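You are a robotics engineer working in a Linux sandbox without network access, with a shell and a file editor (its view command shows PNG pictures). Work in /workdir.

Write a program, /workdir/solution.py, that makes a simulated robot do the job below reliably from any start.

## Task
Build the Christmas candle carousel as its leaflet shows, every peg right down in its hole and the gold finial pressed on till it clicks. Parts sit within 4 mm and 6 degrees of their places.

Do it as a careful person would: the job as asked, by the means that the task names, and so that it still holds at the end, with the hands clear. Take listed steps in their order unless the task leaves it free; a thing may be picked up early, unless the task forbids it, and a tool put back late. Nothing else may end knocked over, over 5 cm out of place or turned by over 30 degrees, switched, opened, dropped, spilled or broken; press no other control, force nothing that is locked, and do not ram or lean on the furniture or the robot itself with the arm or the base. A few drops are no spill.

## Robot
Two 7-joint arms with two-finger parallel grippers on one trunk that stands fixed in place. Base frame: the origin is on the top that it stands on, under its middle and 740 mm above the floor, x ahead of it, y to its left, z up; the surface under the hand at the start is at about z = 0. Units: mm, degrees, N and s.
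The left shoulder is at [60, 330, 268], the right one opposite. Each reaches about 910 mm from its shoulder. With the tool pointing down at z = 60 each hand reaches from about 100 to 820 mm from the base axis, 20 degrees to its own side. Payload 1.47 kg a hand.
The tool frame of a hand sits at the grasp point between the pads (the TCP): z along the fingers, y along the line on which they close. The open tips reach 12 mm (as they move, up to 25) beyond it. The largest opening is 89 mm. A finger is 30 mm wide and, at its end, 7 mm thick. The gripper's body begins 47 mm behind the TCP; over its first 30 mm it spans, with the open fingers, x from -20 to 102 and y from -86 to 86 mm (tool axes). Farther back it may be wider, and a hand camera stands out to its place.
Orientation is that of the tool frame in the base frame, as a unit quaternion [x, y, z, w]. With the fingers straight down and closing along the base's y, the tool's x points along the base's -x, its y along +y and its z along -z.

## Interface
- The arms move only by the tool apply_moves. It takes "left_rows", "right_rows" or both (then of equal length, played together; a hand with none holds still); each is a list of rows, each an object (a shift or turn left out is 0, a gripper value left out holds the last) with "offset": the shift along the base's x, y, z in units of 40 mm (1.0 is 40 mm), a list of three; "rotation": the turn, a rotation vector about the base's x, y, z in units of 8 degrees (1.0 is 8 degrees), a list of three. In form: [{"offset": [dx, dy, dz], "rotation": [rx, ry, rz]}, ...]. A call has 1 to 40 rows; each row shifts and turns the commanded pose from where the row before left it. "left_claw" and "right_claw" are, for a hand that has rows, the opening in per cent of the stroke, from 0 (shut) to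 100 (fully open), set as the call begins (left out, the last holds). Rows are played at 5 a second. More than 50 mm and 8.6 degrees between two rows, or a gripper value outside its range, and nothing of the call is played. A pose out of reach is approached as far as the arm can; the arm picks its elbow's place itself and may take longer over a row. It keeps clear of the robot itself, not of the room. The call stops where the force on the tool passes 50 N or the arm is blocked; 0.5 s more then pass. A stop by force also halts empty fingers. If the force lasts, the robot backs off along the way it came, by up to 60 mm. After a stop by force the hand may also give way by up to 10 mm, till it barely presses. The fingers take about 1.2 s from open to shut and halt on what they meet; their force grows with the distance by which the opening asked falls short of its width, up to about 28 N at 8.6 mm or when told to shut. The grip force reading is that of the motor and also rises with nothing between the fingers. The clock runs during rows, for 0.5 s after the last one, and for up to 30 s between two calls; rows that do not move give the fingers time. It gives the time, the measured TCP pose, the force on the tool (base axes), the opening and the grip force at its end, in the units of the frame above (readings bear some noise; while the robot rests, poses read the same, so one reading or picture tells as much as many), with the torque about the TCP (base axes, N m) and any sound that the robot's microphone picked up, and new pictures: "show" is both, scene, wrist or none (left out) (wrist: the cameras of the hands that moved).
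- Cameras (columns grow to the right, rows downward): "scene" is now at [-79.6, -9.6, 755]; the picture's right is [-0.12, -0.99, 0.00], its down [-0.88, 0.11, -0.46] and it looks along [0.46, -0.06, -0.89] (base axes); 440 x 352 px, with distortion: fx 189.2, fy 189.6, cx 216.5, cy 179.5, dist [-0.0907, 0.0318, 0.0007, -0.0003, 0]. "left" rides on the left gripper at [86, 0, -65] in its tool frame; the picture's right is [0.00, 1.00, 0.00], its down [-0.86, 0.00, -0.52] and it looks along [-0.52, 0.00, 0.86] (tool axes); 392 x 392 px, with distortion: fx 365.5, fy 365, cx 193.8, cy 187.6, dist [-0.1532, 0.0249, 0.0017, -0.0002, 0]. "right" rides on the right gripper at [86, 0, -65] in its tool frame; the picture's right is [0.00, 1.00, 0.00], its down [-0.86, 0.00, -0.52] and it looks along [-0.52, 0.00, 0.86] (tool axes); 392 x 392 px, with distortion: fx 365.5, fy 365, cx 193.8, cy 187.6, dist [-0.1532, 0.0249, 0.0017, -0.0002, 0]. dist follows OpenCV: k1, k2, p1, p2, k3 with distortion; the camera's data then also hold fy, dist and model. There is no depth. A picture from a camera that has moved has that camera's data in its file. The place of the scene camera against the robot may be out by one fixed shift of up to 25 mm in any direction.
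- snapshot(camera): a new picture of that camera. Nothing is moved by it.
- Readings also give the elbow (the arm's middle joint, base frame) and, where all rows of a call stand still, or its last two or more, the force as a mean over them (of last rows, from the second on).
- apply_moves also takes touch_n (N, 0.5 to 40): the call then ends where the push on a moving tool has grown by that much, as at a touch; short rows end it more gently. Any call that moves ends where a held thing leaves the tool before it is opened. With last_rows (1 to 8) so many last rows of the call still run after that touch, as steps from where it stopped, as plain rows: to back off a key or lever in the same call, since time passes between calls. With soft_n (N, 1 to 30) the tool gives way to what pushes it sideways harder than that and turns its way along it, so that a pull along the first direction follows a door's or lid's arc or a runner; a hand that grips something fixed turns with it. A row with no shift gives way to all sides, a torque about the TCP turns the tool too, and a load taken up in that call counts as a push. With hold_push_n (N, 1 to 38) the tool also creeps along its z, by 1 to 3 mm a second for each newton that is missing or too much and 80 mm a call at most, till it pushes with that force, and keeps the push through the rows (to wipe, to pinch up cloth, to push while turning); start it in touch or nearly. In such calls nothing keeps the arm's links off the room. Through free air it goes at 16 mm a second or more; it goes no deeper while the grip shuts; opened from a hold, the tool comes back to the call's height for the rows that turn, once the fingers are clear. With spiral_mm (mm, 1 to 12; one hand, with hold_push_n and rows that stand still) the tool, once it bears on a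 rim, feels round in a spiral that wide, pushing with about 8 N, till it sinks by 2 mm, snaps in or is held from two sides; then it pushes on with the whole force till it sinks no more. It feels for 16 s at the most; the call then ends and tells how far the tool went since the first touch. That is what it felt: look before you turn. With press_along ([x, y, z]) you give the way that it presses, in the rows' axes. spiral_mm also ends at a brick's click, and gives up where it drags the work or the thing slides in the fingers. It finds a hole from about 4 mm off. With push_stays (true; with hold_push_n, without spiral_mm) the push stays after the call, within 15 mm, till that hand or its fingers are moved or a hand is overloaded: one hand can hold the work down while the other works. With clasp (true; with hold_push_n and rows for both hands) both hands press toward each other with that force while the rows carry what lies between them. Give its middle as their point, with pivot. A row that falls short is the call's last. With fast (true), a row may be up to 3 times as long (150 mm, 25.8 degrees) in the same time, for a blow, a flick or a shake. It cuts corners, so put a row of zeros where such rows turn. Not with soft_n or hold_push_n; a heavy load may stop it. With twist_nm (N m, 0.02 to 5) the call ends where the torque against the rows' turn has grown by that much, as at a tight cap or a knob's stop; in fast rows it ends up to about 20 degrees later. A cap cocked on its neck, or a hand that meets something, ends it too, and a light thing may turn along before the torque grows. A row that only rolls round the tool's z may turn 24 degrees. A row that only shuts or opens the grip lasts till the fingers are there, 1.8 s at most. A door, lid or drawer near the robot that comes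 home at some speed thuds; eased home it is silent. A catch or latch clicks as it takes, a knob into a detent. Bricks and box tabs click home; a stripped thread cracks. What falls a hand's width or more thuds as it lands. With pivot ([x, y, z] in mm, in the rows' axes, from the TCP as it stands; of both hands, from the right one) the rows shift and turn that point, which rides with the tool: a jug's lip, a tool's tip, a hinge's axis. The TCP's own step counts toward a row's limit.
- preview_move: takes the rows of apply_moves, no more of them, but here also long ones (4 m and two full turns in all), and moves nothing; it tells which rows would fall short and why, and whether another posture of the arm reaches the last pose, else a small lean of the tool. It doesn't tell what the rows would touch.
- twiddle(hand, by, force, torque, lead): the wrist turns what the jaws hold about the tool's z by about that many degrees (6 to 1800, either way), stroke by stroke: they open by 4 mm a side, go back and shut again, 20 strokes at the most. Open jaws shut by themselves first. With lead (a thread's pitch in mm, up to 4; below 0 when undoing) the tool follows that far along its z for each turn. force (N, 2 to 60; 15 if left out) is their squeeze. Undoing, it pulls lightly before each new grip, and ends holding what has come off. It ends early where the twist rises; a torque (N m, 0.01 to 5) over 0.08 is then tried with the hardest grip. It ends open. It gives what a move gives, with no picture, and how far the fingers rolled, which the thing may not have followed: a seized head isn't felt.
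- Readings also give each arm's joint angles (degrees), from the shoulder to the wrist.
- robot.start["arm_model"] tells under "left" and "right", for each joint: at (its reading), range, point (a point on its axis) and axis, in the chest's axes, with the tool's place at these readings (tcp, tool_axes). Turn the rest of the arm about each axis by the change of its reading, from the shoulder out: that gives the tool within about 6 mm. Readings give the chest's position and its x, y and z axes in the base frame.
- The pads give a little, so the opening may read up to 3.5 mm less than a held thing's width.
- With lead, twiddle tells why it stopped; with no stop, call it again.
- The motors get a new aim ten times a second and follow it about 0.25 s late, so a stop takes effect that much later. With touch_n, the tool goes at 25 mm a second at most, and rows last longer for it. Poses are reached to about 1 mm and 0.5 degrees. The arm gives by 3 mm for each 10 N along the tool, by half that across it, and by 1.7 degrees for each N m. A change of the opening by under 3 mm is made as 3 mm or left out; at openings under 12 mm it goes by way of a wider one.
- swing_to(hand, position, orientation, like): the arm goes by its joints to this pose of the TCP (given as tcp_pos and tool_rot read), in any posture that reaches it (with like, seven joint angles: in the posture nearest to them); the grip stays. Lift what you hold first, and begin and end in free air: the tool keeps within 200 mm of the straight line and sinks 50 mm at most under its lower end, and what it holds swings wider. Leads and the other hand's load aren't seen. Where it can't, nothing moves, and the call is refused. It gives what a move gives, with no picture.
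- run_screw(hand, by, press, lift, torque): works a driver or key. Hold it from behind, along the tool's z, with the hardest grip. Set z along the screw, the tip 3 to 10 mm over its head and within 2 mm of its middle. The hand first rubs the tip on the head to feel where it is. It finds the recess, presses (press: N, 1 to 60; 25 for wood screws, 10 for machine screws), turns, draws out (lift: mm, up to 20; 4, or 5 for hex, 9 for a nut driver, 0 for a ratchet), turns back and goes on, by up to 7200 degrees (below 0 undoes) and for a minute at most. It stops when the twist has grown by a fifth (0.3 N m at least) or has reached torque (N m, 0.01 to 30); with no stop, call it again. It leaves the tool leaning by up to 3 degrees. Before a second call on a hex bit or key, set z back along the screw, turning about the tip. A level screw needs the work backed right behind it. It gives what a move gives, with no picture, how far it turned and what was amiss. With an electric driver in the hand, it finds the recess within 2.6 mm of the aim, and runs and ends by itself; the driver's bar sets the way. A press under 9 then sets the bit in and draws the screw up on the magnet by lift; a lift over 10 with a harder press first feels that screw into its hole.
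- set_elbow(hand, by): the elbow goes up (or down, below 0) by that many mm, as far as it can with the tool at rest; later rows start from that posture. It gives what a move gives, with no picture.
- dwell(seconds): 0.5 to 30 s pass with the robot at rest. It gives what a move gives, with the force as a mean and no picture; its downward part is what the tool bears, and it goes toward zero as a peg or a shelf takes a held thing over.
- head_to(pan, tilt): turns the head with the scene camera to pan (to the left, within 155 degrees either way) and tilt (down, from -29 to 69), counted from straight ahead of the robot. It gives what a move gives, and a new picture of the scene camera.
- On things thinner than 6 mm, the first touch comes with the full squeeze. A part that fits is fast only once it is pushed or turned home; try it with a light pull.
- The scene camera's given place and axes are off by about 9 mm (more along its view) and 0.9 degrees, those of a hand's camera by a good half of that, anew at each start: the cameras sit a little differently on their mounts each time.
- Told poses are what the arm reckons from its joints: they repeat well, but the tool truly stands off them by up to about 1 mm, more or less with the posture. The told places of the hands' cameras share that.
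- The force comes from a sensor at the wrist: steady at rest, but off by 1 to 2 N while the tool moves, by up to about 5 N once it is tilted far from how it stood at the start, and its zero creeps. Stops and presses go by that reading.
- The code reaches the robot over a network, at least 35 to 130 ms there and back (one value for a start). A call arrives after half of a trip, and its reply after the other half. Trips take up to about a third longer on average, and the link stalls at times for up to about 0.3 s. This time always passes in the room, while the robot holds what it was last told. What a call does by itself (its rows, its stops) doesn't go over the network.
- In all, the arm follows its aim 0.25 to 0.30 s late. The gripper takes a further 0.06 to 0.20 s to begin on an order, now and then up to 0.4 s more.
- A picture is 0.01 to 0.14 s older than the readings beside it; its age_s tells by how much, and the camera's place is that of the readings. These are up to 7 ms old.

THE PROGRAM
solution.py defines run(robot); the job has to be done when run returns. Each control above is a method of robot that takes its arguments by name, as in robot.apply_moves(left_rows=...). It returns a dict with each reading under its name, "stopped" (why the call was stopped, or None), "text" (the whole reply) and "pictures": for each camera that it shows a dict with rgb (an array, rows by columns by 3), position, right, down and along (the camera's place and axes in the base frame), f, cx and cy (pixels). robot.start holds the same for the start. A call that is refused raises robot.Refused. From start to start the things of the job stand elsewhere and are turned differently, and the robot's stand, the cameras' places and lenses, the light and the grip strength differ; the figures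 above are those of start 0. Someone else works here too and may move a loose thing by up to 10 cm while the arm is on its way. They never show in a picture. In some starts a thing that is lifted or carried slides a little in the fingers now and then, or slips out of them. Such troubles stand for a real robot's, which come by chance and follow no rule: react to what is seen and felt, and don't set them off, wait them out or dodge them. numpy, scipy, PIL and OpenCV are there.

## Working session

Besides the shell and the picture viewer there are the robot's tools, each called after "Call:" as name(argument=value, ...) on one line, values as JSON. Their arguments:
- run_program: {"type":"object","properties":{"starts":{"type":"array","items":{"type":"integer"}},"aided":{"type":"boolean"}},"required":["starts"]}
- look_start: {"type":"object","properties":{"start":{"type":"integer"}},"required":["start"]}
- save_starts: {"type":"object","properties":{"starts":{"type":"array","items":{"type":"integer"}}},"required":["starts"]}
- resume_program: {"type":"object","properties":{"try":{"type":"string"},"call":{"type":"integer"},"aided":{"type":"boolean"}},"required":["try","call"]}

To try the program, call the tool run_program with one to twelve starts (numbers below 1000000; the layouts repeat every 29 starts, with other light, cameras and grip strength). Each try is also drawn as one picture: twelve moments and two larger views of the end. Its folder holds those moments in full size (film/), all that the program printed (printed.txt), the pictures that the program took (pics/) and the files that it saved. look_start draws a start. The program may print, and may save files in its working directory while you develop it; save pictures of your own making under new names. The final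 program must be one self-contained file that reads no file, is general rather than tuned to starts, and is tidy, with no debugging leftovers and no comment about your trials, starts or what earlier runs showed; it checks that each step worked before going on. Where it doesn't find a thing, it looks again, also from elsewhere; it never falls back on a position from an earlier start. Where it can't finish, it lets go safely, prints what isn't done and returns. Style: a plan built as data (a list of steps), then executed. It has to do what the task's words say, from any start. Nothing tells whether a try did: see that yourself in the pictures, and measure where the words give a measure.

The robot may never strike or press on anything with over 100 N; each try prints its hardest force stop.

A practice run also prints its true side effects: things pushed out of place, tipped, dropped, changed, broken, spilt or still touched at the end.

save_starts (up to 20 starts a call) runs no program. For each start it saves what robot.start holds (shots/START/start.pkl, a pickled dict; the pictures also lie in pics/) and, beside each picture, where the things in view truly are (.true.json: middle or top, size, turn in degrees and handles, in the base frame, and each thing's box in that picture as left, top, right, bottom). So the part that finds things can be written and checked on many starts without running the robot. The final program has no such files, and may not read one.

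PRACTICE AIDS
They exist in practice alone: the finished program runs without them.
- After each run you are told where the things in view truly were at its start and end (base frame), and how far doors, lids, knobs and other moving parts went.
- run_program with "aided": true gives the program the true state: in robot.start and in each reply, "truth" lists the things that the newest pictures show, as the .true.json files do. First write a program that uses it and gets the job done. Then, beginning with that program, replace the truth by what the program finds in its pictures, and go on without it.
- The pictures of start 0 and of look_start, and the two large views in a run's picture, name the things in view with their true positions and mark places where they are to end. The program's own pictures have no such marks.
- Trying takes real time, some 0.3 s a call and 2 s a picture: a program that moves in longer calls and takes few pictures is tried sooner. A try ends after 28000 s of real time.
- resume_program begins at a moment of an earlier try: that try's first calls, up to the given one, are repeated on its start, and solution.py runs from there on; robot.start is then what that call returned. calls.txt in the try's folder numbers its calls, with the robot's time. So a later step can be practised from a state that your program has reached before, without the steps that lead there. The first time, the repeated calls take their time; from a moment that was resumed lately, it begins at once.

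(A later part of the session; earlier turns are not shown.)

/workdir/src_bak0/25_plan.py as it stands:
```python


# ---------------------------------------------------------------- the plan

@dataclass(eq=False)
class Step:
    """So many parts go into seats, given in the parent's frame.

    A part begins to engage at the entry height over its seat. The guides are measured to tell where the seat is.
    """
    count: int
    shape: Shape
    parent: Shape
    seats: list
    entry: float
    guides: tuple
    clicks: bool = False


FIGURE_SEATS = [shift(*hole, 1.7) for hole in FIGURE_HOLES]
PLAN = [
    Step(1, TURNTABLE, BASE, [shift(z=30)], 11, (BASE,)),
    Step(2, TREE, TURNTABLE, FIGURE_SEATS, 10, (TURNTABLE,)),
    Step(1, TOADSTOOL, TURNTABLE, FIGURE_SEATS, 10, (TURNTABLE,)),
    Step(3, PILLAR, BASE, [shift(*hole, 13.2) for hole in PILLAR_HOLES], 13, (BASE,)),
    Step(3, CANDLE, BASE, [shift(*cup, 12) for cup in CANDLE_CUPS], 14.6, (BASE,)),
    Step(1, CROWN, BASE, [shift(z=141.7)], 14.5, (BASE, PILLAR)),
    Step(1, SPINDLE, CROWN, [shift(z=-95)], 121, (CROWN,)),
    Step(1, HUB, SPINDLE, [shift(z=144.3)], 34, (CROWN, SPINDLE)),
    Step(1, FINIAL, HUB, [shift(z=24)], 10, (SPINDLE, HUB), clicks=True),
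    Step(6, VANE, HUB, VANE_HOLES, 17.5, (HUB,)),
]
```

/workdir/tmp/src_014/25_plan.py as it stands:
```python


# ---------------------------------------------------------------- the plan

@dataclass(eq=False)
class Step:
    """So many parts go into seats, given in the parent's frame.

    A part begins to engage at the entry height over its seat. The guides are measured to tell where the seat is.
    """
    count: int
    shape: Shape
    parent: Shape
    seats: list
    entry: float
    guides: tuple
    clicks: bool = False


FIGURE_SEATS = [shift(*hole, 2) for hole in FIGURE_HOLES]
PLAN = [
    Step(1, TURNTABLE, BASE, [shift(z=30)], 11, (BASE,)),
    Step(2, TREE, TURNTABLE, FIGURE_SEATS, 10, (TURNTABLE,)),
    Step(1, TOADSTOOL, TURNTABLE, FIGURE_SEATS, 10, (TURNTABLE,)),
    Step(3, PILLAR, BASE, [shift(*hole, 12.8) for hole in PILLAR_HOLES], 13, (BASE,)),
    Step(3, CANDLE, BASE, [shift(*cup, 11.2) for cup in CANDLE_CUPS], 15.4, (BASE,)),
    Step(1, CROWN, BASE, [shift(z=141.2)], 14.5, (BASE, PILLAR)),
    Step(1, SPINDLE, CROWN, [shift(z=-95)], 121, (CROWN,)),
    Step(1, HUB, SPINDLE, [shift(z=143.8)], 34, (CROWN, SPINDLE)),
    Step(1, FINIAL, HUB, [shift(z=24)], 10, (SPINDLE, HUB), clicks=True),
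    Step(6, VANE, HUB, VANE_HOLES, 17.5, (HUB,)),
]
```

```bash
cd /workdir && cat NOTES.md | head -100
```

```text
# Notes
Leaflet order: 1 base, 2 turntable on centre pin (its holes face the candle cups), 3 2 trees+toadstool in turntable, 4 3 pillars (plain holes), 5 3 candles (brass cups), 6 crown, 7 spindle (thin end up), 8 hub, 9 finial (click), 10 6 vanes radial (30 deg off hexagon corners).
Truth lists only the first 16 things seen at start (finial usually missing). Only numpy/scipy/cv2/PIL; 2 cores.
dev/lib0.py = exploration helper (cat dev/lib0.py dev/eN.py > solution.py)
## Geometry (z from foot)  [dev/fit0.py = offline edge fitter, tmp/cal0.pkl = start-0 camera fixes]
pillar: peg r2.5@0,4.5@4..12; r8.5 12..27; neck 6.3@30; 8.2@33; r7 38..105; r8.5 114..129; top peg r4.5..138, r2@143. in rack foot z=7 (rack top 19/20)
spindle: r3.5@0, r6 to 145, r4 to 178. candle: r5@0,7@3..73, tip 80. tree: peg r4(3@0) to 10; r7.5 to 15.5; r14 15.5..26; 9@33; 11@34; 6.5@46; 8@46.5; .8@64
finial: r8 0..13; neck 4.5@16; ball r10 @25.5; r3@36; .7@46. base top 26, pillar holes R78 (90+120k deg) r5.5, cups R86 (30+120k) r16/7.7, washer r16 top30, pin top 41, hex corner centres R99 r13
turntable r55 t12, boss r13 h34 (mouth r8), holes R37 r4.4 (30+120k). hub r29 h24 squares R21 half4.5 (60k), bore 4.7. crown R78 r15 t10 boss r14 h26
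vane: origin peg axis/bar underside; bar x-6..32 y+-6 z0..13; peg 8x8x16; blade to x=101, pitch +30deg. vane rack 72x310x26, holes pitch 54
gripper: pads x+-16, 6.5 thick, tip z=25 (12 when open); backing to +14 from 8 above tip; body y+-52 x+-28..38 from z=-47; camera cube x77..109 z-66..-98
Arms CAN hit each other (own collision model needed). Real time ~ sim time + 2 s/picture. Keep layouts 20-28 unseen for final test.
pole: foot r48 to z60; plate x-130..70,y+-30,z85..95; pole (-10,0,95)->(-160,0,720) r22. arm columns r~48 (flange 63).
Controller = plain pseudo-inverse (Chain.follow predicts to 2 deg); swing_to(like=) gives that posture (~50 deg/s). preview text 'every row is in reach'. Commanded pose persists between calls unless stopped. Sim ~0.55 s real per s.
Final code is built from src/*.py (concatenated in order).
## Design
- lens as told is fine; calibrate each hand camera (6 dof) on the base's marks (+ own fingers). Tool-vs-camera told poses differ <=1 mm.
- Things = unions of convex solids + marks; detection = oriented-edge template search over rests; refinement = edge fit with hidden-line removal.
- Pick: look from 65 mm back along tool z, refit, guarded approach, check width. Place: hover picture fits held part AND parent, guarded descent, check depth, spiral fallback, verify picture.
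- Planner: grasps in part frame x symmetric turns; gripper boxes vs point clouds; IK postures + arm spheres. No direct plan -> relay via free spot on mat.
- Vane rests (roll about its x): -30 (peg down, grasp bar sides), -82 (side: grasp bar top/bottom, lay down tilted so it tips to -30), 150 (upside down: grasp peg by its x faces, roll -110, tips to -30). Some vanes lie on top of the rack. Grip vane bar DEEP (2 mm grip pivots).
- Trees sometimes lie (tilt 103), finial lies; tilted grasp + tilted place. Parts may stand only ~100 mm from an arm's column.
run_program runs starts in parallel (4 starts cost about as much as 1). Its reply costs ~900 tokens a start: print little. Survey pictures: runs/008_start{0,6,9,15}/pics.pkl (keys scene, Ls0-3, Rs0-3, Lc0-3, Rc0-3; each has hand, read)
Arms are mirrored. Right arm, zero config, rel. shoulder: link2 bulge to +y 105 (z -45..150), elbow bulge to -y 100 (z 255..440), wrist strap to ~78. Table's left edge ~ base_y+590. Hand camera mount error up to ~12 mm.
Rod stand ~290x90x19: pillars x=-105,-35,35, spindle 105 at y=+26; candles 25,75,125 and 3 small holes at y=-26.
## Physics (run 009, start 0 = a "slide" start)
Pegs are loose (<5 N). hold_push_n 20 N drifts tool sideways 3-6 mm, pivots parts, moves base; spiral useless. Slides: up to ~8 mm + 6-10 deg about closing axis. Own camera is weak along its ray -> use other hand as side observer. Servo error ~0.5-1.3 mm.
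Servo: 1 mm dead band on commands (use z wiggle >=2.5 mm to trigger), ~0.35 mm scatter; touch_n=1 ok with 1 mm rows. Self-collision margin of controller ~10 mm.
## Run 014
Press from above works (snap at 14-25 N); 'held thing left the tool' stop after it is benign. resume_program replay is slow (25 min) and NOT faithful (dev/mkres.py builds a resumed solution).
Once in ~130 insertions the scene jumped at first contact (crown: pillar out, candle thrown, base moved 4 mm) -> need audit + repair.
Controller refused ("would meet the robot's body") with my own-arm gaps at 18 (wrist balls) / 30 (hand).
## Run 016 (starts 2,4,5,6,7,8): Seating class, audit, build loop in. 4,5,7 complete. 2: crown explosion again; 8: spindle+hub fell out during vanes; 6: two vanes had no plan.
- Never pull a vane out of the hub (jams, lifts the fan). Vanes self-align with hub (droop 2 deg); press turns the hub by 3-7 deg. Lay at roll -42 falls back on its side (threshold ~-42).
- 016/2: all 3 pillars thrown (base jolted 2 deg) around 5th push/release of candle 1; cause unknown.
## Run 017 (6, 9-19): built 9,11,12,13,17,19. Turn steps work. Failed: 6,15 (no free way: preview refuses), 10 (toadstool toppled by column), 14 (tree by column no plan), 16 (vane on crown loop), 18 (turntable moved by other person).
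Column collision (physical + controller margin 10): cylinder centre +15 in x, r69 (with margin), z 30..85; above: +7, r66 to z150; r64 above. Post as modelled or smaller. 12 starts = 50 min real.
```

```bash
cd /workdir && cat tmp/stress1.txt; cat mk.sh; ./mk.sh dev/trace.py; python3 -c "import solution" && echo ok; cat dev/trace.py
```

```text
0 start0 vane 1 due [568, 399] turn 16.0 3
1 start16 finial 1 early [194, -133] turn 11.8 7
2 start8 toadstool 0 due [423, -348] firm 0.4 2
3 start8 firtree 0 due [463, 42] firm 8.0 4
4 start5 spindle 0 due [156, -177] turn 16.2 1
5 start4 pillar 0 due [59, 117] firm 8.6 11
#!/bin/bash
# ./mk.sh [dev extras...]
cd /workdir; cat src/*.py "$@" > solution.py; python3 -m py_compile solution.py && wc -l solution.py
2593 solution.py
ok


# ================= dev trace (not part of the final program)
import warnings; warnings.filterwarnings('ignore','Gimbal')
import pickle as _pk, time as _time, traceback as _tb, sys as _sys
np.set_printoptions(precision=1,suppress=True,linewidth=200)
_S=dict(calls=0,looks=0,t=0.0,b=None,t0=_time.time())
_log=open('log.txt','w'); _rec=open('looks.pkl','wb'); _st=open('states.pkl','wb')
def L(*a):
    print(f"[{_S['calls']} {_S['t']:.0f}s]",*a,file=_log); _log.flush()
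def _d(T): return np.r_[T[:3,3],Rotation.from_matrix(T[:3,:3]).as_euler('ZYX',degrees=True)].round(1)
def _six(T): return np.r_[T[:3,3],rotvec(T)].round(1)
def _things():
    T=_S['b'].bench.things
    return [(t.shape.name,t.pose.copy(),T.index(t.home) if t.home in T else None,t.merit) for t in T]
def _state():
    b=_S['b']; T=b.bench.things
    return dict(call=_S['calls'],things=_things(),read={k:v for k,v in b.crew.arms[0].readings.items() if k not in('pictures','truth','text')},
        arms=[dict(mount=a.mount.copy(),tint=a.tint,held=T.index(a.held) if a.held in T else None,grip=a.grip) for a in b.crew.arms])
def _wrap(cls,name,before=None,after=None):
    if not hasattr(cls,name): return
    f=getattr(cls,name)
    def g(self,*a,**k):
        c=before(self,*a,**k) if before else None
        r=f(self,*a,**k)
        if after: after(self,r,c,*a,**k)
        return r
    setattr(cls,name,g)
def _where():
    f=_sys._getframe(); out=[]
    while f:
        n=f.f_code.co_name
        if n not in('g','call','play','h','run','_run','build','proceed','advance','add_part','fit_in','<lambda>','<genexpr>') and not n.startswith('_'): out.append(n)
        if n=='run': break
        f=f.f_back
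    return '/'.join(out[::-1])
class _Robot:
    def __init__(s,r): s.r=r; s.start=r.start; s.Refused=r.Refused; s.keys=set(r.start)
    def __getattr__(s,n):
        def h(**k):
            if n=='preview_move':
                r=s.r.preview_move(**k)
                if 'every row' not in r['text']: L('PREVIEW',r['text'][:150],_where())
                return r
            _S['calls']+=1
            try: r=getattr(s.r,n)(**k)
            except s.Refused as e: L('REFUSED',n,e); raise
            _S['t']=r.get('time',0); hand=k.get('hand') or ('left' if 'left_rows' in k else 'right')
            extra={x:r[x] for x in r if x not in s.keys and not any(y in x for y in('mean force','joints allow','truth','stopped in'))}
            o={x:k[x] for x in k if x not in('left_rows','right_rows','position','orientation','like','hand')}
            L('   .',_where(),hand[0],np.array(r[hand+'_tcp_pos']),'F',np.array(r[hand+'_force']),'w',r[hand+'_gripper_width'],o or '',('STOP '+r['stopped'][11:90]) if r['stopped'] else '')
            if extra: L('SOUND',str(extra)[:150],_where())
            if r.get('truth'): _S['truth']=r['truth']
            return r
        return h
def _look(a,v,c):
    _S['looks']+=1; v.n=_S['looks']; p=dict(a.readings['pictures'][a.hand]); p['rgb']=cv2.imencode('.png',np.asarray(p['rgb'],np.uint8))[1]
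    _pk.dump(dict(_state(),n=v.n,hand=a.hand,pic=p,where=_where(),truth=_S.pop('truth',None)),_rec); _rec.flush()
    L('  look',v.n,a.hand,_where())
_wrap(Arm,'look',after=_look)
_wrap(Builder,'__init__',after=lambda b,r,c,*a:_S.update(b=b))
def _adv(b,step):
    L('=== advance',step,'real',round(_time.time()-_S['t0']),'cpu',round(_time.process_time())); _pk.dump(_state(),_st); _st.flush()
_wrap(Builder,'advance',_adv)
def _ch(b,t,t0,thing,goals,above,kind):
    L('choose',thing.shape.name,_d(thing.pose),kind.__name__[:4]+('-relay' if 'relay' in _where() else '-direct'),round(_time.process_time()-t0,1),'s ->',
      t and (t.arm.hand,'cost',round(float(t.cost),1),'grasp',_d(t.grasp.frame).tolist(),'take',_d(thing.pose@t.grasp.frame@DOWN)[3:].tolist(),'leave',_d(t.goal@t.grasp.frame@DOWN).tolist(),'goal',_d(t.goal)[3:].tolist(),t.take_clearance,t.leave_clearance,t.short))
_wrap(Builder,'choose',lambda *a:_time.process_time(),_ch)
def _rf(b,r,p0,thing,views,*a,**k): L('    refit',thing.shape.name,[getattr(v,'n',0) for v in views],r and round(float(thing.merit),2),'d',np.r_[(thing.pose-p0)[:3,3],rotvec(thing.pose@inv(p0))],'->',_d(thing.pose))
_wrap(Bench,'refit',lambda b,t,*a,**k:t.pose,_rf)
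def _me(s,r,g0,views): arm=s.arm; L('  measure',arm.held.shape.name,[v.n for v in views],r,round(float(arm.held.merit),2),'dgrip',np.r_[(arm.grip-g0)[:3,3],rotvec(arm.grip@inv(g0))])
_wrap(Seating,'measure',lambda s,*a,**k:s.arm.grip,_me)
def _se(b,r,old,shape,*a,**k):
    for t in b.things:
        if t not in old: L('  found',t.shape.name,round(float(t.merit),2),_d(t.pose))
    if b.missing(shape): L('  MISSING',shape.name,b.missing(shape))
_wrap(Bench,'search',lambda b,*a,**k:list(b.things),_se)
_wrap(Bench,'forget',lambda b,t:L('  forget',t.shape.name,_d(t.pose)))
_wrap(Crew,'calibrate',after=lambda c,r,_,arm:L('mount',arm.hand,_six(arm.mount)))
_print=print
def print(t,*a,**k):
    if isinstance(t,Exception): L('TROUBLE',repr(t),'at',[f.name for f in _tb.extract_tb(t.__traceback__) if f.name!='g'][2:]); _print(str(t)[:70])
    else: _print(t,*a,**k)
_wrap(Seating,'__init__',after=lambda s,*a:_S.update(seat=s))
def _gl(a,r,c,*x,**k):
    s=_S.get('seat')
    if s and a.held is s.part and 'insert' in _where() and 'travel' not in _where():
        g,t=s.seat,s.part; L('    at',np.r_[(t.pose-g)[:3,3],rotvec(t.pose@inv(g))],'touch' if r else '',k)
_wrap(Arm,'glide',after=_gl); _wrap(Arm,'settle',after=_gl)
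def _off(t):
    b=_S['b'].bench.of(BASE)[0]; y=lambda u:round(float(wrap(bearing((inv(b.pose)@u.pose)[:,0]),60 if u.shape in(HUB,VANE) else 120)),1)
    return t.shape.name,_six(inv(in_its_hole(t))@t.pose).tolist(),round(float(t.merit),2),*(['yaw',y(t)] if t.shape.period else []),*(['parent yaw',y(t.home)] if t.home.shape in(HUB,TURNTABLE) else [])
_wrap(Seating,'release',after=lambda s,r,c:L('SEATED',*_off(s.part)))
_wrap(Builder,'audit',after=lambda b,r,c:L('AUDIT',r,[round(float(b.bench.twist(t)),1) for t in b.bench.built(*ROTORS)]))
_wrap(Bench,'fallen',after=lambda b,r,c,v:r and L('FALLEN',[t.shape.name for t in r],[x.n for x in v]))
_wrap(Bench,'twist',after=lambda b,r,c,t:'line_up' in _where() and L('  twist',t.shape.name,round(float(r),1),(t.pose-b.of(BASE)[0].pose)[:2,3]))
_run=run
def run(robot):
    try: _run(_Robot(robot))
    except Exception:
        L('CRASH',_tb.format_exc()); print(_tb.format_exc()[-600:])
    finally:
        if _S['b']: _pk.dump(_state(),_st); _st.flush()
        L('end real',round(_time.time()-_S['t0']),'cpu',round(_time.process_time()))
```

```bash
cd /workdir && cat src/80_builder.py src/78_seating.py src/25_plan.py
```

```text
# ---------------------------------------------------------------- building

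PATIENCE = 16
# Roll and pitch in which a vane may be laid down, with a cost. From the cheap ones it comes to rest with its peg down.
VANE_LAYS = {(-28, 12): 0, (-15, 11): 0.3, (0, 8): 0.8, (20, 4): 2, (35, 1): 3, (-82, -6): 12, (-100, -6): 13, (150, 0): 16}
# Nearly shut, the fingers straddle the finial's spike and bear on its ball.
PRESS_OPENING = 8.0
PRESS_TOOLS = np.array([turn("z", spin) @ shift(z=36 + fingertip(PRESS_OPENING)) @ DOWN for spin in range(0, 360, 30)])


class Builder:
    """Carries out the steps of a plan."""

    def __init__(self, robot, plan):
        self.plan, self.bench = plan, Bench()
        self.crew = Crew(robot, self.bench)
        self.troubles = (Trouble, robot.Refused)
        self.actions = {Clear: self.clear, Insert: self.add_part, Press: self.press_home, Turn: self.line_up}
        self.inspected, self.clicked, self.passed, self.goes = {}, set(), set(), Counter()
        self.surveys = self.pushes = 0
        self.at_carousel = self.finished = False

    def left_of(self, step):
        if isinstance(step, Insert):
            return step.count - len(self.bench.built(step.shape))
        if isinstance(step, Press):
            return self.clicked.isdisjoint(self.bench.built(step.shape))
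        return step not in self.passed

    def build(self):
        """Works till the carousel has been seen complete, or till many goes in a row have added nothing to it."""
        chore, fewest, idle = self.crew.rise, np.inf, 0
        while not self.finished and idle < PATIENCE:
            try:
                chore()
                chore, idle = self.proceed, idle + 1
            except self.troubles as trouble:
                print(trouble)
                chore, idle = self.recover, idle + (chore == self.recover)
            left = sum(self.left_of(step) for step in self.plan)
            if left < fewest:
                fewest, idle = left, 0
                for arm in self.crew.arms:
                    arm.tried.clear()

    def proceed(self):
        """Goes on with the first step that isn't done. Clearing and lining up don't hold up the rest for long."""
        steps = [step for step in self.plan
                 if self.left_of(step) and not (isinstance(step, (Clear, Turn)) and self.goes[step] >= 6)]
        if not self.crew.surveyed:
            self.crew.first_survey()
        elif steps:
            self.advance(steps[0])
        else:
            self.finished = self.audit()

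    def advance(self, step):
        """Does the next thing that the step needs, once nothing else is in a hand or lies loose on the carousel."""
        wanted = step.shape if isinstance(step, Insert) else None
        strays = [thing for thing in self.crew.held or self.bench.strays() if thing.shape is not wanted]
        self.goes[step] += 1
        if strays:
            self.put_aside(strays[0])
        else:
            self.actions[type(step)](step)

    def clear(self, step):
        base, = self.bench.of(BASE)
        room, parts = Thing(envelope(step.radius), base.pose), self.bench.of(*PARTS)
        spaces = [self.crew.space(arm, parts, [REST], [room]) for arm in self.crew.arms]
        for thing in self.bench.loose(*step.shapes):
            if norm(thing.centre - base.centre) < 300 and not any(can_take(space, thing, 50) for space in spaces):
                self.make_sure_of(thing)
                if self.relay(thing, turning_grasps) or self.relay(thing, makeshift_grasps):
                    return
        self.passed.add(step)

    def add_part(self, step):
        """Takes a part and seats it, or lays it down so that it can be taken better."""
        things = self.crew.held or self.parts(step.shape)
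        if self.crew.held and self.pushes >= 2 and self.relay(things[0], turning_grasps):
            return
        for (to_seat, to_turn), thing in product([(firm_grasps, turning_grasps), (makeshift_grasps,) * 2], things):
            self.make_sure_of(thing)
            if self.fit_in(thing, step, to_seat) or self.relay(thing, to_turn):
                return
        if not self.crew.held:
            self.relocate(thing)
        self.put_aside(*self.crew.held or self.bench.neighbours(thing))

    def recover(self):
        """Brings the hands into free air, looks for what has been dropped, and checks what may have been jolted."""
        dropped = [arm.lost for arm in self.crew.arms if arm.lost]
        for thing in dropped:
            self.bench.write_off(thing)
        for arm in self.crew.arms:
            arm.lost = None
            with suppress(*self.troubles):
                self.crew.withdraw(arm)
        for thing in dropped:
            self.relocate(thing)
        if self.at_carousel:
            self.at_carousel = False
            self.audit()

    def leave(self):
        """Lays down what is still in a hand, and takes the arms to their rests."""
        for _ in range(3):
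            with suppress(*self.troubles):
                for arm in self.crew.arms:
                    self.crew.withdraw(arm)
                for thing in self.crew.held:
                    self.put_aside(thing)
                return self.crew.park(*self.crew.arms)

    # ------------------------------------------------------------ choosing

    def parts(self, shape):
        """The loose parts of a shape. First come those that lie on something, then those that stand in a holder."""
        if not self.bench.loose(shape):
            self.look_again()
        if not self.bench.loose(shape):
            raise Trouble(f"no {shape.name} is to be seen")
        return sorted(self.bench.loose(shape),
                      key=lambda one: -one.merit - (0.3 if one.home else 0.6 if one.cloud[:, 2].min() > 10 else 0))

    def make_sure_of(self, thing):
        """Has a close look at a part that lies or is in doubt, before a grasp is chosen for it."""
        doubtful = thing.merit < SURE or not thing.home and thing.pose[2, 2] < 0.99
        if doubtful and thing not in self.inspected and thing not in self.crew.held:
            there, self.inspected[thing] = self.crew.inspect(thing)
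            if not there:
                self.relocate(thing)
                raise Trouble(f"the {thing.shape.name} wasn't where it had been")

    def choose(self, thing, goals, above, grasps):
        """The best transfer of the thing to one of the goals, by the hand that holds it or else by either; or None."""
        holders, best = [arm for arm in self.crew.arms if arm.held], None
        choice = [Grasp(inv(arm.grip), arm.opening, 0) for arm in holders] or grasps(thing)
        shorts = (0, 2.5, 5) if thing.shape in (TREE, TOADSTOOL) or holders else (0,)
        for arm in holders or self.crew.arms:
            space = self.crew.space(arm, [thing], [REST])
            best = best_transfer(space, thing, choice, goals, above, shorts, best.cost if best else np.inf) or best
        return best

    def free_spots(self, thing):
        """The three places on the mat with the most room for a thing. Tall things need a wider berth."""
        points = np.vstack([other.cloud for other in self.bench.obstacles + self.bench.reserved if other is not thing])
        spots = np.array([spot for spot in product(range(120, 520, 20), range(-520, 600, 20))
                          if -400 < spot[1] - self.bench.middle < 470], float)
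        room = np.minimum(cKDTree(points[:, :2]).query(spots)[0], thing.shape.radius + 60)
        room += np.minimum(cKDTree(points[points[:, 2] > 70, :2]).query(spots)[0], 200) / 4
        room -= norm(spots - thing.centre[:2], axis=1) / 50
        for _ in range(3):
            yield spots[room.argmax()]
            room[norm(spots - spots[room.argmax()], axis=1) < 100] = -np.inf

    def free_places(self, thing, anyhow=False):
        """Poses on the mat in which the thing may be laid down, each after a cost for how well it can be taken again."""
        shape, goals = thing.shape, []
        spaces = [self.crew.space(arm, [thing], [REST], self.bench.reserved) for arm in self.crew.arms]
        lays = [(3 * k, rest, rest) for k, rest in enumerate(rests(shape))]
        if shape is VANE:
            lays = [(cost, turn("y", pitch) @ turn("x", roll), rests(VANE)[0]) for (roll, pitch), cost in VANE_LAYS.items()]
        if anyhow:
            lays.append((25, pose(axes=thing.pose[:3, :3]), rests(shape)[-1]))
        for (rank, spot), yaw, (cost, attitude, rest) in product(enumerate(self.free_spots(thing)), range(0, 360, 30), lays):
            place, laid = shift(*spot) @ turn("z", yaw), shape.standing(attitude)
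            resting = Thing(shape, place @ rest)
            if spaces[0].gap(resting.cloud) > 15:
                cost += rank + min(10, *(unhandiness(space, resting) for space in spaces))
                goals.append((cost, place @ shift(*-moved(laid, shape.centre)[:2]) @ laid))
        return goals

    # ------------------------------------------------------------ looking again

    def look_again(self):
        self.surveys += 1
        self.crew.survey((40, -40, 0)[self.surveys % 3])

    def relocate(self, thing):
        """Looks for a thing that isn't where it was, first round that place and then everywhere."""
        self.bench.forget(thing)
        self.bench.review(self.crew.look_round(thing.centre), self.crew.held, SURE)
        if self.bench.missing(thing.shape):
            self.look_again()

    def find_anew(self, thing):
        """Looks how a thing has come to rest."""
        _, views = self.crew.inspect(thing)
        self.bench.forget(thing)
        before = self.bench.of(thing.shape)
        self.bench.search(thing.shape, views, SURE)
        self.inspected.update({new: views for new in self.bench.of(thing.shape) if new not in before})
        if self.bench.of(thing.shape) == before:
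            self.relocate(thing)

    def audit(self):
        """Looks the carousel over, and looks for the parts that have fallen out of it. Tells whether none has."""
        base, = self.bench.of(BASE)
        views = self.crew.look_at_carousel()
        if not self.bench.register(self.bench.built(BASE, *ROTORS), views):
            self.bench.follow_base(base, self.crew.look_round(base.centre))
        fallen = self.bench.fallen(views)
        for part in fallen:
            self.bench.write_off(part)
        for part in fallen:
            if self.bench.missing(part.shape):
                self.relocate(part)
        for crown in self.bench.built(CROWN):
            if len(self.bench.built(PILLAR)) < 3 and not self.bench.riders(crown):
                crown.home = None
        return not fallen

    # ------------------------------------------------------------ taking and laying down

    def take(self, transfer, lift):
        arm, thing = transfer.arm, transfer.thing
        if not arm.held:
            self.shut_on(transfer, lift)
            thing.home, arm.held, arm.grip, self.pushes = None, thing, inv(transfer.grasp.frame), 0
            arm.glide(shift(z=20) @ arm.tool, 4)
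            arm.glide(shift(z=lift - 20) @ arm.tool, 15)

    def shut_on(self, transfer, lift):
        arm, thing, grasp = transfer.arm, transfer.thing, transfer.grasp
        tool, opening = thing.pose @ grasp.frame, min(STROKE, grasp.width + 2 * transfer.take_clearance)
        arm.tried.append(tool)
        self.crew.park(arm.other)
        self.crew.open(arm, opening)
        self.crew.go(arm, [tool @ shift(z=-BACK_OFF), tool, shift(z=lift) @ tool])
        self.last_look(arm, thing)
        tool = thing.pose @ grasp.frame
        arm.glide(tool @ shift(z=-BACK_OFF + 10), 10)
        touched = arm.glide(tool @ shift(z=-12), 5, touch_n=4) or arm.glide(tool, 3, touch_n=3)
        reached = apart(arm.tool, tool)[0] < (2.5 if touched else 5)
        if touched:
            arm.glide(arm.tool @ shift(z=-1.6))
        if reached:
            arm.set_opening(0)
        if not reached or not -6 < arm.opening - grasp.width < 3:
            arm.set_opening(opening)
            arm.glide(tool @ shift(z=-BACK_OFF), 8)
            thing.merit = LIKELY
            raise Trouble(f"the fingers didn't {'shut on' if reached else 'get round'} the {thing.shape.name}")

    def last_look(self, arm, thing):
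        """Measures a thing with the hand that is about to take it."""
        planned, view, earlier = thing.pose, arm.look(), self.inspected.pop(thing, [])
        if self.bench.in_sight(thing, [view]):
            if not self.crew.confirm(thing, [view]):
                self.relocate(thing)
                raise Trouble(f"the {thing.shape.name} wasn't where it had been")
            if max(apart(planned, thing.pose)) > 9:
                thing.merit = LIKELY
                raise Trouble(f"the {thing.shape.name} has shifted")
            if earlier:
                self.bench.align([thing], earlier)
                self.crew.confirm(thing, [view] + earlier)

    def lay_down(self, transfer):
        arm, thing = transfer.arm, transfer.thing
        tool = transfer.goal @ inv(arm.grip)
        self.crew.go(arm, [shift(z=20 + HOVER) @ tool, tool, tool @ shift(z=-BACK_OFF)])
        if not arm.glide(shift(z=12) @ tool, 5, touch_n=4):
            arm.glide(shift(z=transfer.short) @ tool, 2, touch_n=1.5)
        arm.let_go(transfer.leave_clearance)
        arm.glide(arm.tool @ shift(z=-BACK_OFF), 6)
        self.find_anew(thing)

    def relay(self, thing, grasps, anyhow=False):
        """Moves the thing to a free place on the mat. Tells whether there was a way to."""
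        transfer = self.choose(thing, self.free_places(thing, anyhow), 20 + HOVER, grasps)
        if transfer:
            self.take(transfer, 20 + HOVER)
            self.lay_down(transfer)
        return bool(transfer)

    def put_aside(self, *things):
        """Gets one of the things out of the way, the first that can be taken."""
        for grasps, thing in product((turning_grasps, makeshift_grasps), things):
            self.make_sure_of(thing)
            if self.relay(thing, grasps, anyhow=True):
                return
        self.look_again()
        raise Trouble("no hand has room for the next move")

    # ------------------------------------------------------------ work on the carousel

    def fit_in(self, thing, step, grasps):
        """Takes the thing to a free seat, and sets it in if it hasn't slid on the way. Tells whether there was a way."""
        parent, = self.bench.built(step.parent)
        seats = [(0, parent.pose @ seat @ turn("z", spin))
                 for seat in self.bench.free_seats(step) for spin in range(0, 360, step.shape.period or 15)]
        transfer = self.choose(thing, seats, step.entry + HOVER, grasps)
        if transfer:
            self.take(transfer, step.entry + HOVER)
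            seating, clicks = Seating(self.crew, transfer, step), transfer.arm.clicks
            if seating.approach():
                self.at_carousel, self.pushes = True, self.pushes + 1
                seating.insert()
                if transfer.arm.clicks > clicks:
                    self.clicked.add(thing)
                seating.release()
                self.at_carousel = False
        return bool(transfer)

    def line_up(self, step):
        """Takes hold of a part that sits in the one to be turned, and leads it round."""
        rotor, = self.bench.built(step.shape)
        if max(apart(rotor.pose, self.bench.lined_up(rotor))) < step.within:
            return self.passed.add(step)
        transfers = [self.choose(handle, [(0, handle.pose)], 10, firm_grasps) for handle in self.bench.built(*step.handles)]
        if not any(transfers):
            raise Trouble(f"no hand can get at the {rotor.shape.name}")
        transfer = min(filter(None, transfers), key=lambda one: one.cost)
        arm, self.at_carousel = transfer.arm, True
        self.shut_on(transfer, 10)
        try:
            for _ in range(3):
                seen = self.bench.register([rotor], [arm.look()])
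                distance, angle = apart(rotor.pose, self.bench.lined_up(rotor))
                if not seen or distance > 5 or max(distance, angle) < 0.6 * step.within:
                    break
                arm.glide(self.bench.lined_up(rotor) @ inv(rotor.pose) @ arm.tool, 1.5, touch_n=3)
        finally:
            arm.let_go(transfer.take_clearance)
        arm.glide(arm.tool @ shift(z=-BACK_OFF), 6)
        self.at_carousel = not self.bench.register([rotor], [arm.look()])
        if self.at_carousel:
            raise Trouble(f"the {rotor.shape.name} isn't as it was")
        if abs(self.bench.twist(rotor)) < step.within:
            self.passed.add(step)

    def press_home(self, step):
        """Presses a part that sits on its seat down from above, till it clicks."""
        part, = self.bench.built(step.shape)
        ways = [(awkwardness(arm, tool, PRESS_OPENING) + apart(arm.tool, tool)[1] / 180, arm, tool)
                for arm in self.crew.arms for tool in part.pose @ PRESS_TOOLS]
        for _, arm, tool in sorted(ways, key=lambda way: way[0]):
            stops = [shift(z=BACK_OFF) @ tool, tool]
            if self.crew.space(arm, [part], [REST]).postures(stops):
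                break
        else:
            raise Trouble(f"no hand can get over the {part.shape.name}")
        arm.tried.append(tool)
        self.crew.open(arm, PRESS_OPENING)
        self.crew.go(arm, stops)
        self.bench.refit(part, [arm.look()], (1.5, 1.5, 0.3, 0.3, 0.3, 0.01))
        tool = pose((part.pose @ PRESS_TOOLS[0])[:3, 3], tool[:3, :3])
        arm.glide(shift(z=18) @ tool, 8)
        arm.settle(shift(z=15) @ tool, 0.6)
        arm.glide(shift(z=-4) @ tool, 2, touch_n=3)
        self.at_carousel = True
        if apart(arm.tool, tool)[0] < 5 and arm.press(41):
            self.clicked.add(part)
        arm.glide(stops[0], 6)
        if part not in self.clicked:
            raise Trouble(f"the {part.shape.name} didn't click")
        self.at_carousel = False


def run(robot):
    builder = Builder(robot, PLAN)
    builder.build()
    builder.leave()
    undone = [str(step) for step in PLAN if builder.left_of(step)] + ["the last check"] * (not builder.finished)
    print("not done: " + ", ".join(undone) if undone else "the carousel is built")


# ---------------------------------------------------------------- seating a part

HOVER = 35.0
# How far beside the measured place a part is tried, go by go.
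SEARCH_RADII = (0, 0, 0, 0.8, 0, 0.8, 1.2, 1.5, 1.8, 2.0)


def sits_right(part):
    """Whether the part is straight and right down in its hole; the finial may still wait for its press."""
    off = inv(in_its_hole(part)) @ part.pose
    return norm(off[:3, 3]) < (5.5 if part.shape is FINIAL else 3.5) and angle_between(off[:3, 2], UP) < 5.5


class Seating:
    """Sets the part in a hand into its seat, with the other hand's camera looking on."""

    def __init__(self, crew, transfer, step):
        self.crew, self.bench, self.transfer, self.step = crew, crew.bench, transfer, step
        self.arm, self.part, self.lookers = transfer.arm, transfer.thing, [transfer.arm]
        self.parent, = self.bench.built(step.parent)
        self.guides = self.bench.built(*step.guides)
        self.hole = inv(self.parent.pose) @ transfer.goal

    @property
    def seat(self):
        return self.parent.pose @ self.hole

    @property
    def height(self):
        return (inv(self.seat) @ self.part.pose)[2, 3]

    @property
    def stops(self):
        return [self.tool_at(self.step.entry + HOVER), self.tool_at(0), self.tool_at(0) @ shift(z=-BACK_OFF)]

    def tool_at(self, height):
        return self.seat @ shift(z=height) @ inv(self.arm.grip)

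    def look(self):
        return [arm.look() for arm in self.lookers]

    def approach(self):
        """Brings the part over its seat. Tells whether it still sits in the hand as was planned."""
        self.crew.open(self.arm.other)
        self.crew.go(self.arm, self.stops)
        self.measure(self.look())
        return max(apart(self.transfer.grasp.frame, inv(self.arm.grip))) < 7

    def insert(self):
        """Measures and tries, till the part is right down in its hole."""
        arm, entry = self.arm, self.step.entry
        self.crew.go(arm, self.stops)
        arm.glide(self.tool_at(entry + 12), 5, touch_n=4)
        views = []
        for attempt, radius in enumerate(SEARCH_RADII):
            views = self.look() if attempt % 4 else self.post_onlooker(views[1:])
            before = self.tool_at(entry)
            if not self.measure(views) or self.bench.fallen(views):
                raise Trouble("the carousel isn't as it was")
            distance, angle = apart(before, self.tool_at(entry))
            arm.glide(self.tool_at(entry + 5), 4)
            if angle < 4 and distance < 5 or attempt > 1:
                if self.push_in(shift(*polar(radius, 137.5 * attempt))):
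                    return
                arm.glide(shift(z=entry + 5 - self.height) @ arm.tool, 4)
        arm.tried.append(self.tool_at(0))
        raise Trouble(f"the {self.part.shape.name} won't go in")

    def post_onlooker(self, earlier):
        """Takes the other hand to where it sees what this one and the earlier views don't. Gives the views of both."""
        arm = self.arm
        path = self.crew.space(arm, other_postures=[REST]).followed(arm.joints, self.stops[1:])
        swept = [arm.joints] if path is None else [arm.joints, *path]
        views = [arm.look()]
        views += self.crew.close_view(arm.other, self.part, views + earlier, self.guides, swept, (230, 270, 320))
        self.lookers = [arm, arm.other][:len(views)]
        return views

    def measure(self, views):
        """Finds where the guides are, and how the part sits in the hand. Tells whether the views show the guides."""
        there = self.bench.register(self.guides, views)
        part, hinge = self.part, self.arm.tool @ shift(z=15)
        others = [other for other in self.bench.things if other is not part]
        guesses = []
        for tilt in (0, -12, 12, -25, 25, -40, 40, -60, 60):
            guess = Thing(part.shape, hinge @ turn("y", tilt) @ inv(hinge) @ part.pose)
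            for spread in ((3, 0.8, 4, 2, 5, 2), (1, 0.7, 1, 1, 2, 1)):
                guess.pose = fitted(guess, views, spread, others, hinge)
            guess.merit = likeness(guess, views, others, 0.7) - abs(tilt) / 400
            guesses.append(guess)
            if guess.merit > GOOD:
                break
        best = max(guesses, key=lambda one: one.merit)
        if best.merit > LIKELY:
            part.pose, part.merit = nearest_twin(part.shape, best.pose, part.pose), best.merit
            self.arm.grip = inv(self.arm.tool) @ part.pose
        return there

    def push_in(self, aside):
        """Lowers the part gently, shifted by so much. Tells whether it has gone all the way down."""
        arm, entry, short = self.arm, self.step.entry, self.transfer.short
        arm.settle(aside @ self.tool_at(entry + 2))
        arm.glide(aside @ self.tool_at(max(entry - 7, short)), 1, touch_n=2.5)
        if self.height > entry - 3:
            return False
        for force in (3, 7):
            if self.height > short + 1:
                arm.glide(aside @ self.tool_at(short or -force), 2, touch_n=force)
        return self.height < short + (5.5 if self.part.shape is FINIAL else 2.5)

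    def release(self):
        """Lets go, backs off and checks that the part has stayed in its seat."""
        arm, part = self.arm, self.part
        arm.let_go(self.transfer.leave_clearance)
        part.pose, part.home = nearest_twin(part.shape, self.seat, self.parent.pose), self.parent
        arm.glide(arm.tool @ shift(z=-BACK_OFF), 6)
        views = self.look()
        self.bench.register(self.guides, views)
        if not self.bench.refit(part, views, ANY_PLAY) or not sits_right(part) or self.bench.fallen(views):
            raise Trouble(f"the carousel looks wrong after setting the {part.shape.name}")


# ---------------------------------------------------------------- the plan

@dataclass(eq=False)
class Clear:
    """Parts that the carousel would hem in, once it is that wide, are laid farther off."""
    shapes: tuple
    radius: float

    def __str__(self):
        return "clearing the ground round the base"


@dataclass(eq=False)
class Insert:
    """So many parts go into seats, given in the parent's frame.

    A part begins to engage at the entry height over its seat. The guides are measured to tell where the seat is.
    """
    count: int
    shape: Shape
    parent: Shape
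    seats: list
    entry: float
    guides: tuple

    def __str__(self):
        return f"setting {self.count} x {self.shape.name} on the {self.parent.name}"


@dataclass(eq=False)
class Press:
    """The part is pressed down till it clicks."""
    shape: Shape

    def __str__(self):
        return f"pressing the {self.shape.name} home"


@dataclass(eq=False)
class Turn:
    """A part that turns freely is turned, by a part that sits in it, till it is that well in line with the base."""
    shape: Shape
    handles: tuple
    within: float

    def __str__(self):
        return f"lining up the {self.shape.name}"


FIGURE_SEATS = [shift(*hole, 2) for hole in FIGURE_HOLES]
PLAN = [
    Insert(1, TURNTABLE, BASE, [shift(z=30)], entry=11, guides=(BASE,)),
    Insert(2, TREE, TURNTABLE, FIGURE_SEATS, entry=10, guides=(TURNTABLE,)),
    Insert(1, TOADSTOOL, TURNTABLE, FIGURE_SEATS, entry=10, guides=(TURNTABLE,)),
    Turn(TURNTABLE, handles=(TOADSTOOL, TREE), within=2.5),
    Clear((HUB, FINIAL), radius=95),
    Clear((VANE,), radius=125),
    Insert(3, PILLAR, BASE, [shift(*hole, 12.8) for hole in PILLAR_HOLES], entry=13, guides=(BASE,)),
    Insert(3, CANDLE, BASE, [shift(*cup, 11.2) for cup in CANDLE_CUPS], entry=15.4, guides=(BASE,)),
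    Insert(1, CROWN, BASE, [shift(z=141.2)], entry=14.5, guides=(BASE, PILLAR)),
    Insert(1, SPINDLE, CROWN, [shift(z=-95)], entry=121, guides=(CROWN,)),
    Insert(1, HUB, SPINDLE, [shift(z=143.8)], entry=34, guides=(CROWN, SPINDLE)),
    Insert(1, FINIAL, HUB, [shift(z=24)], entry=10, guides=(SPINDLE, HUB)),
    Press(FINIAL),
    Insert(6, VANE, HUB, VANE_HOLES, entry=17.5, guides=(HUB,)),
    Turn(HUB, handles=(FINIAL,), within=1.6),
]
INSERTS = [step for step in PLAN if isinstance(step, Insert)]
PARTS = [step.shape for step in INSERTS]
```

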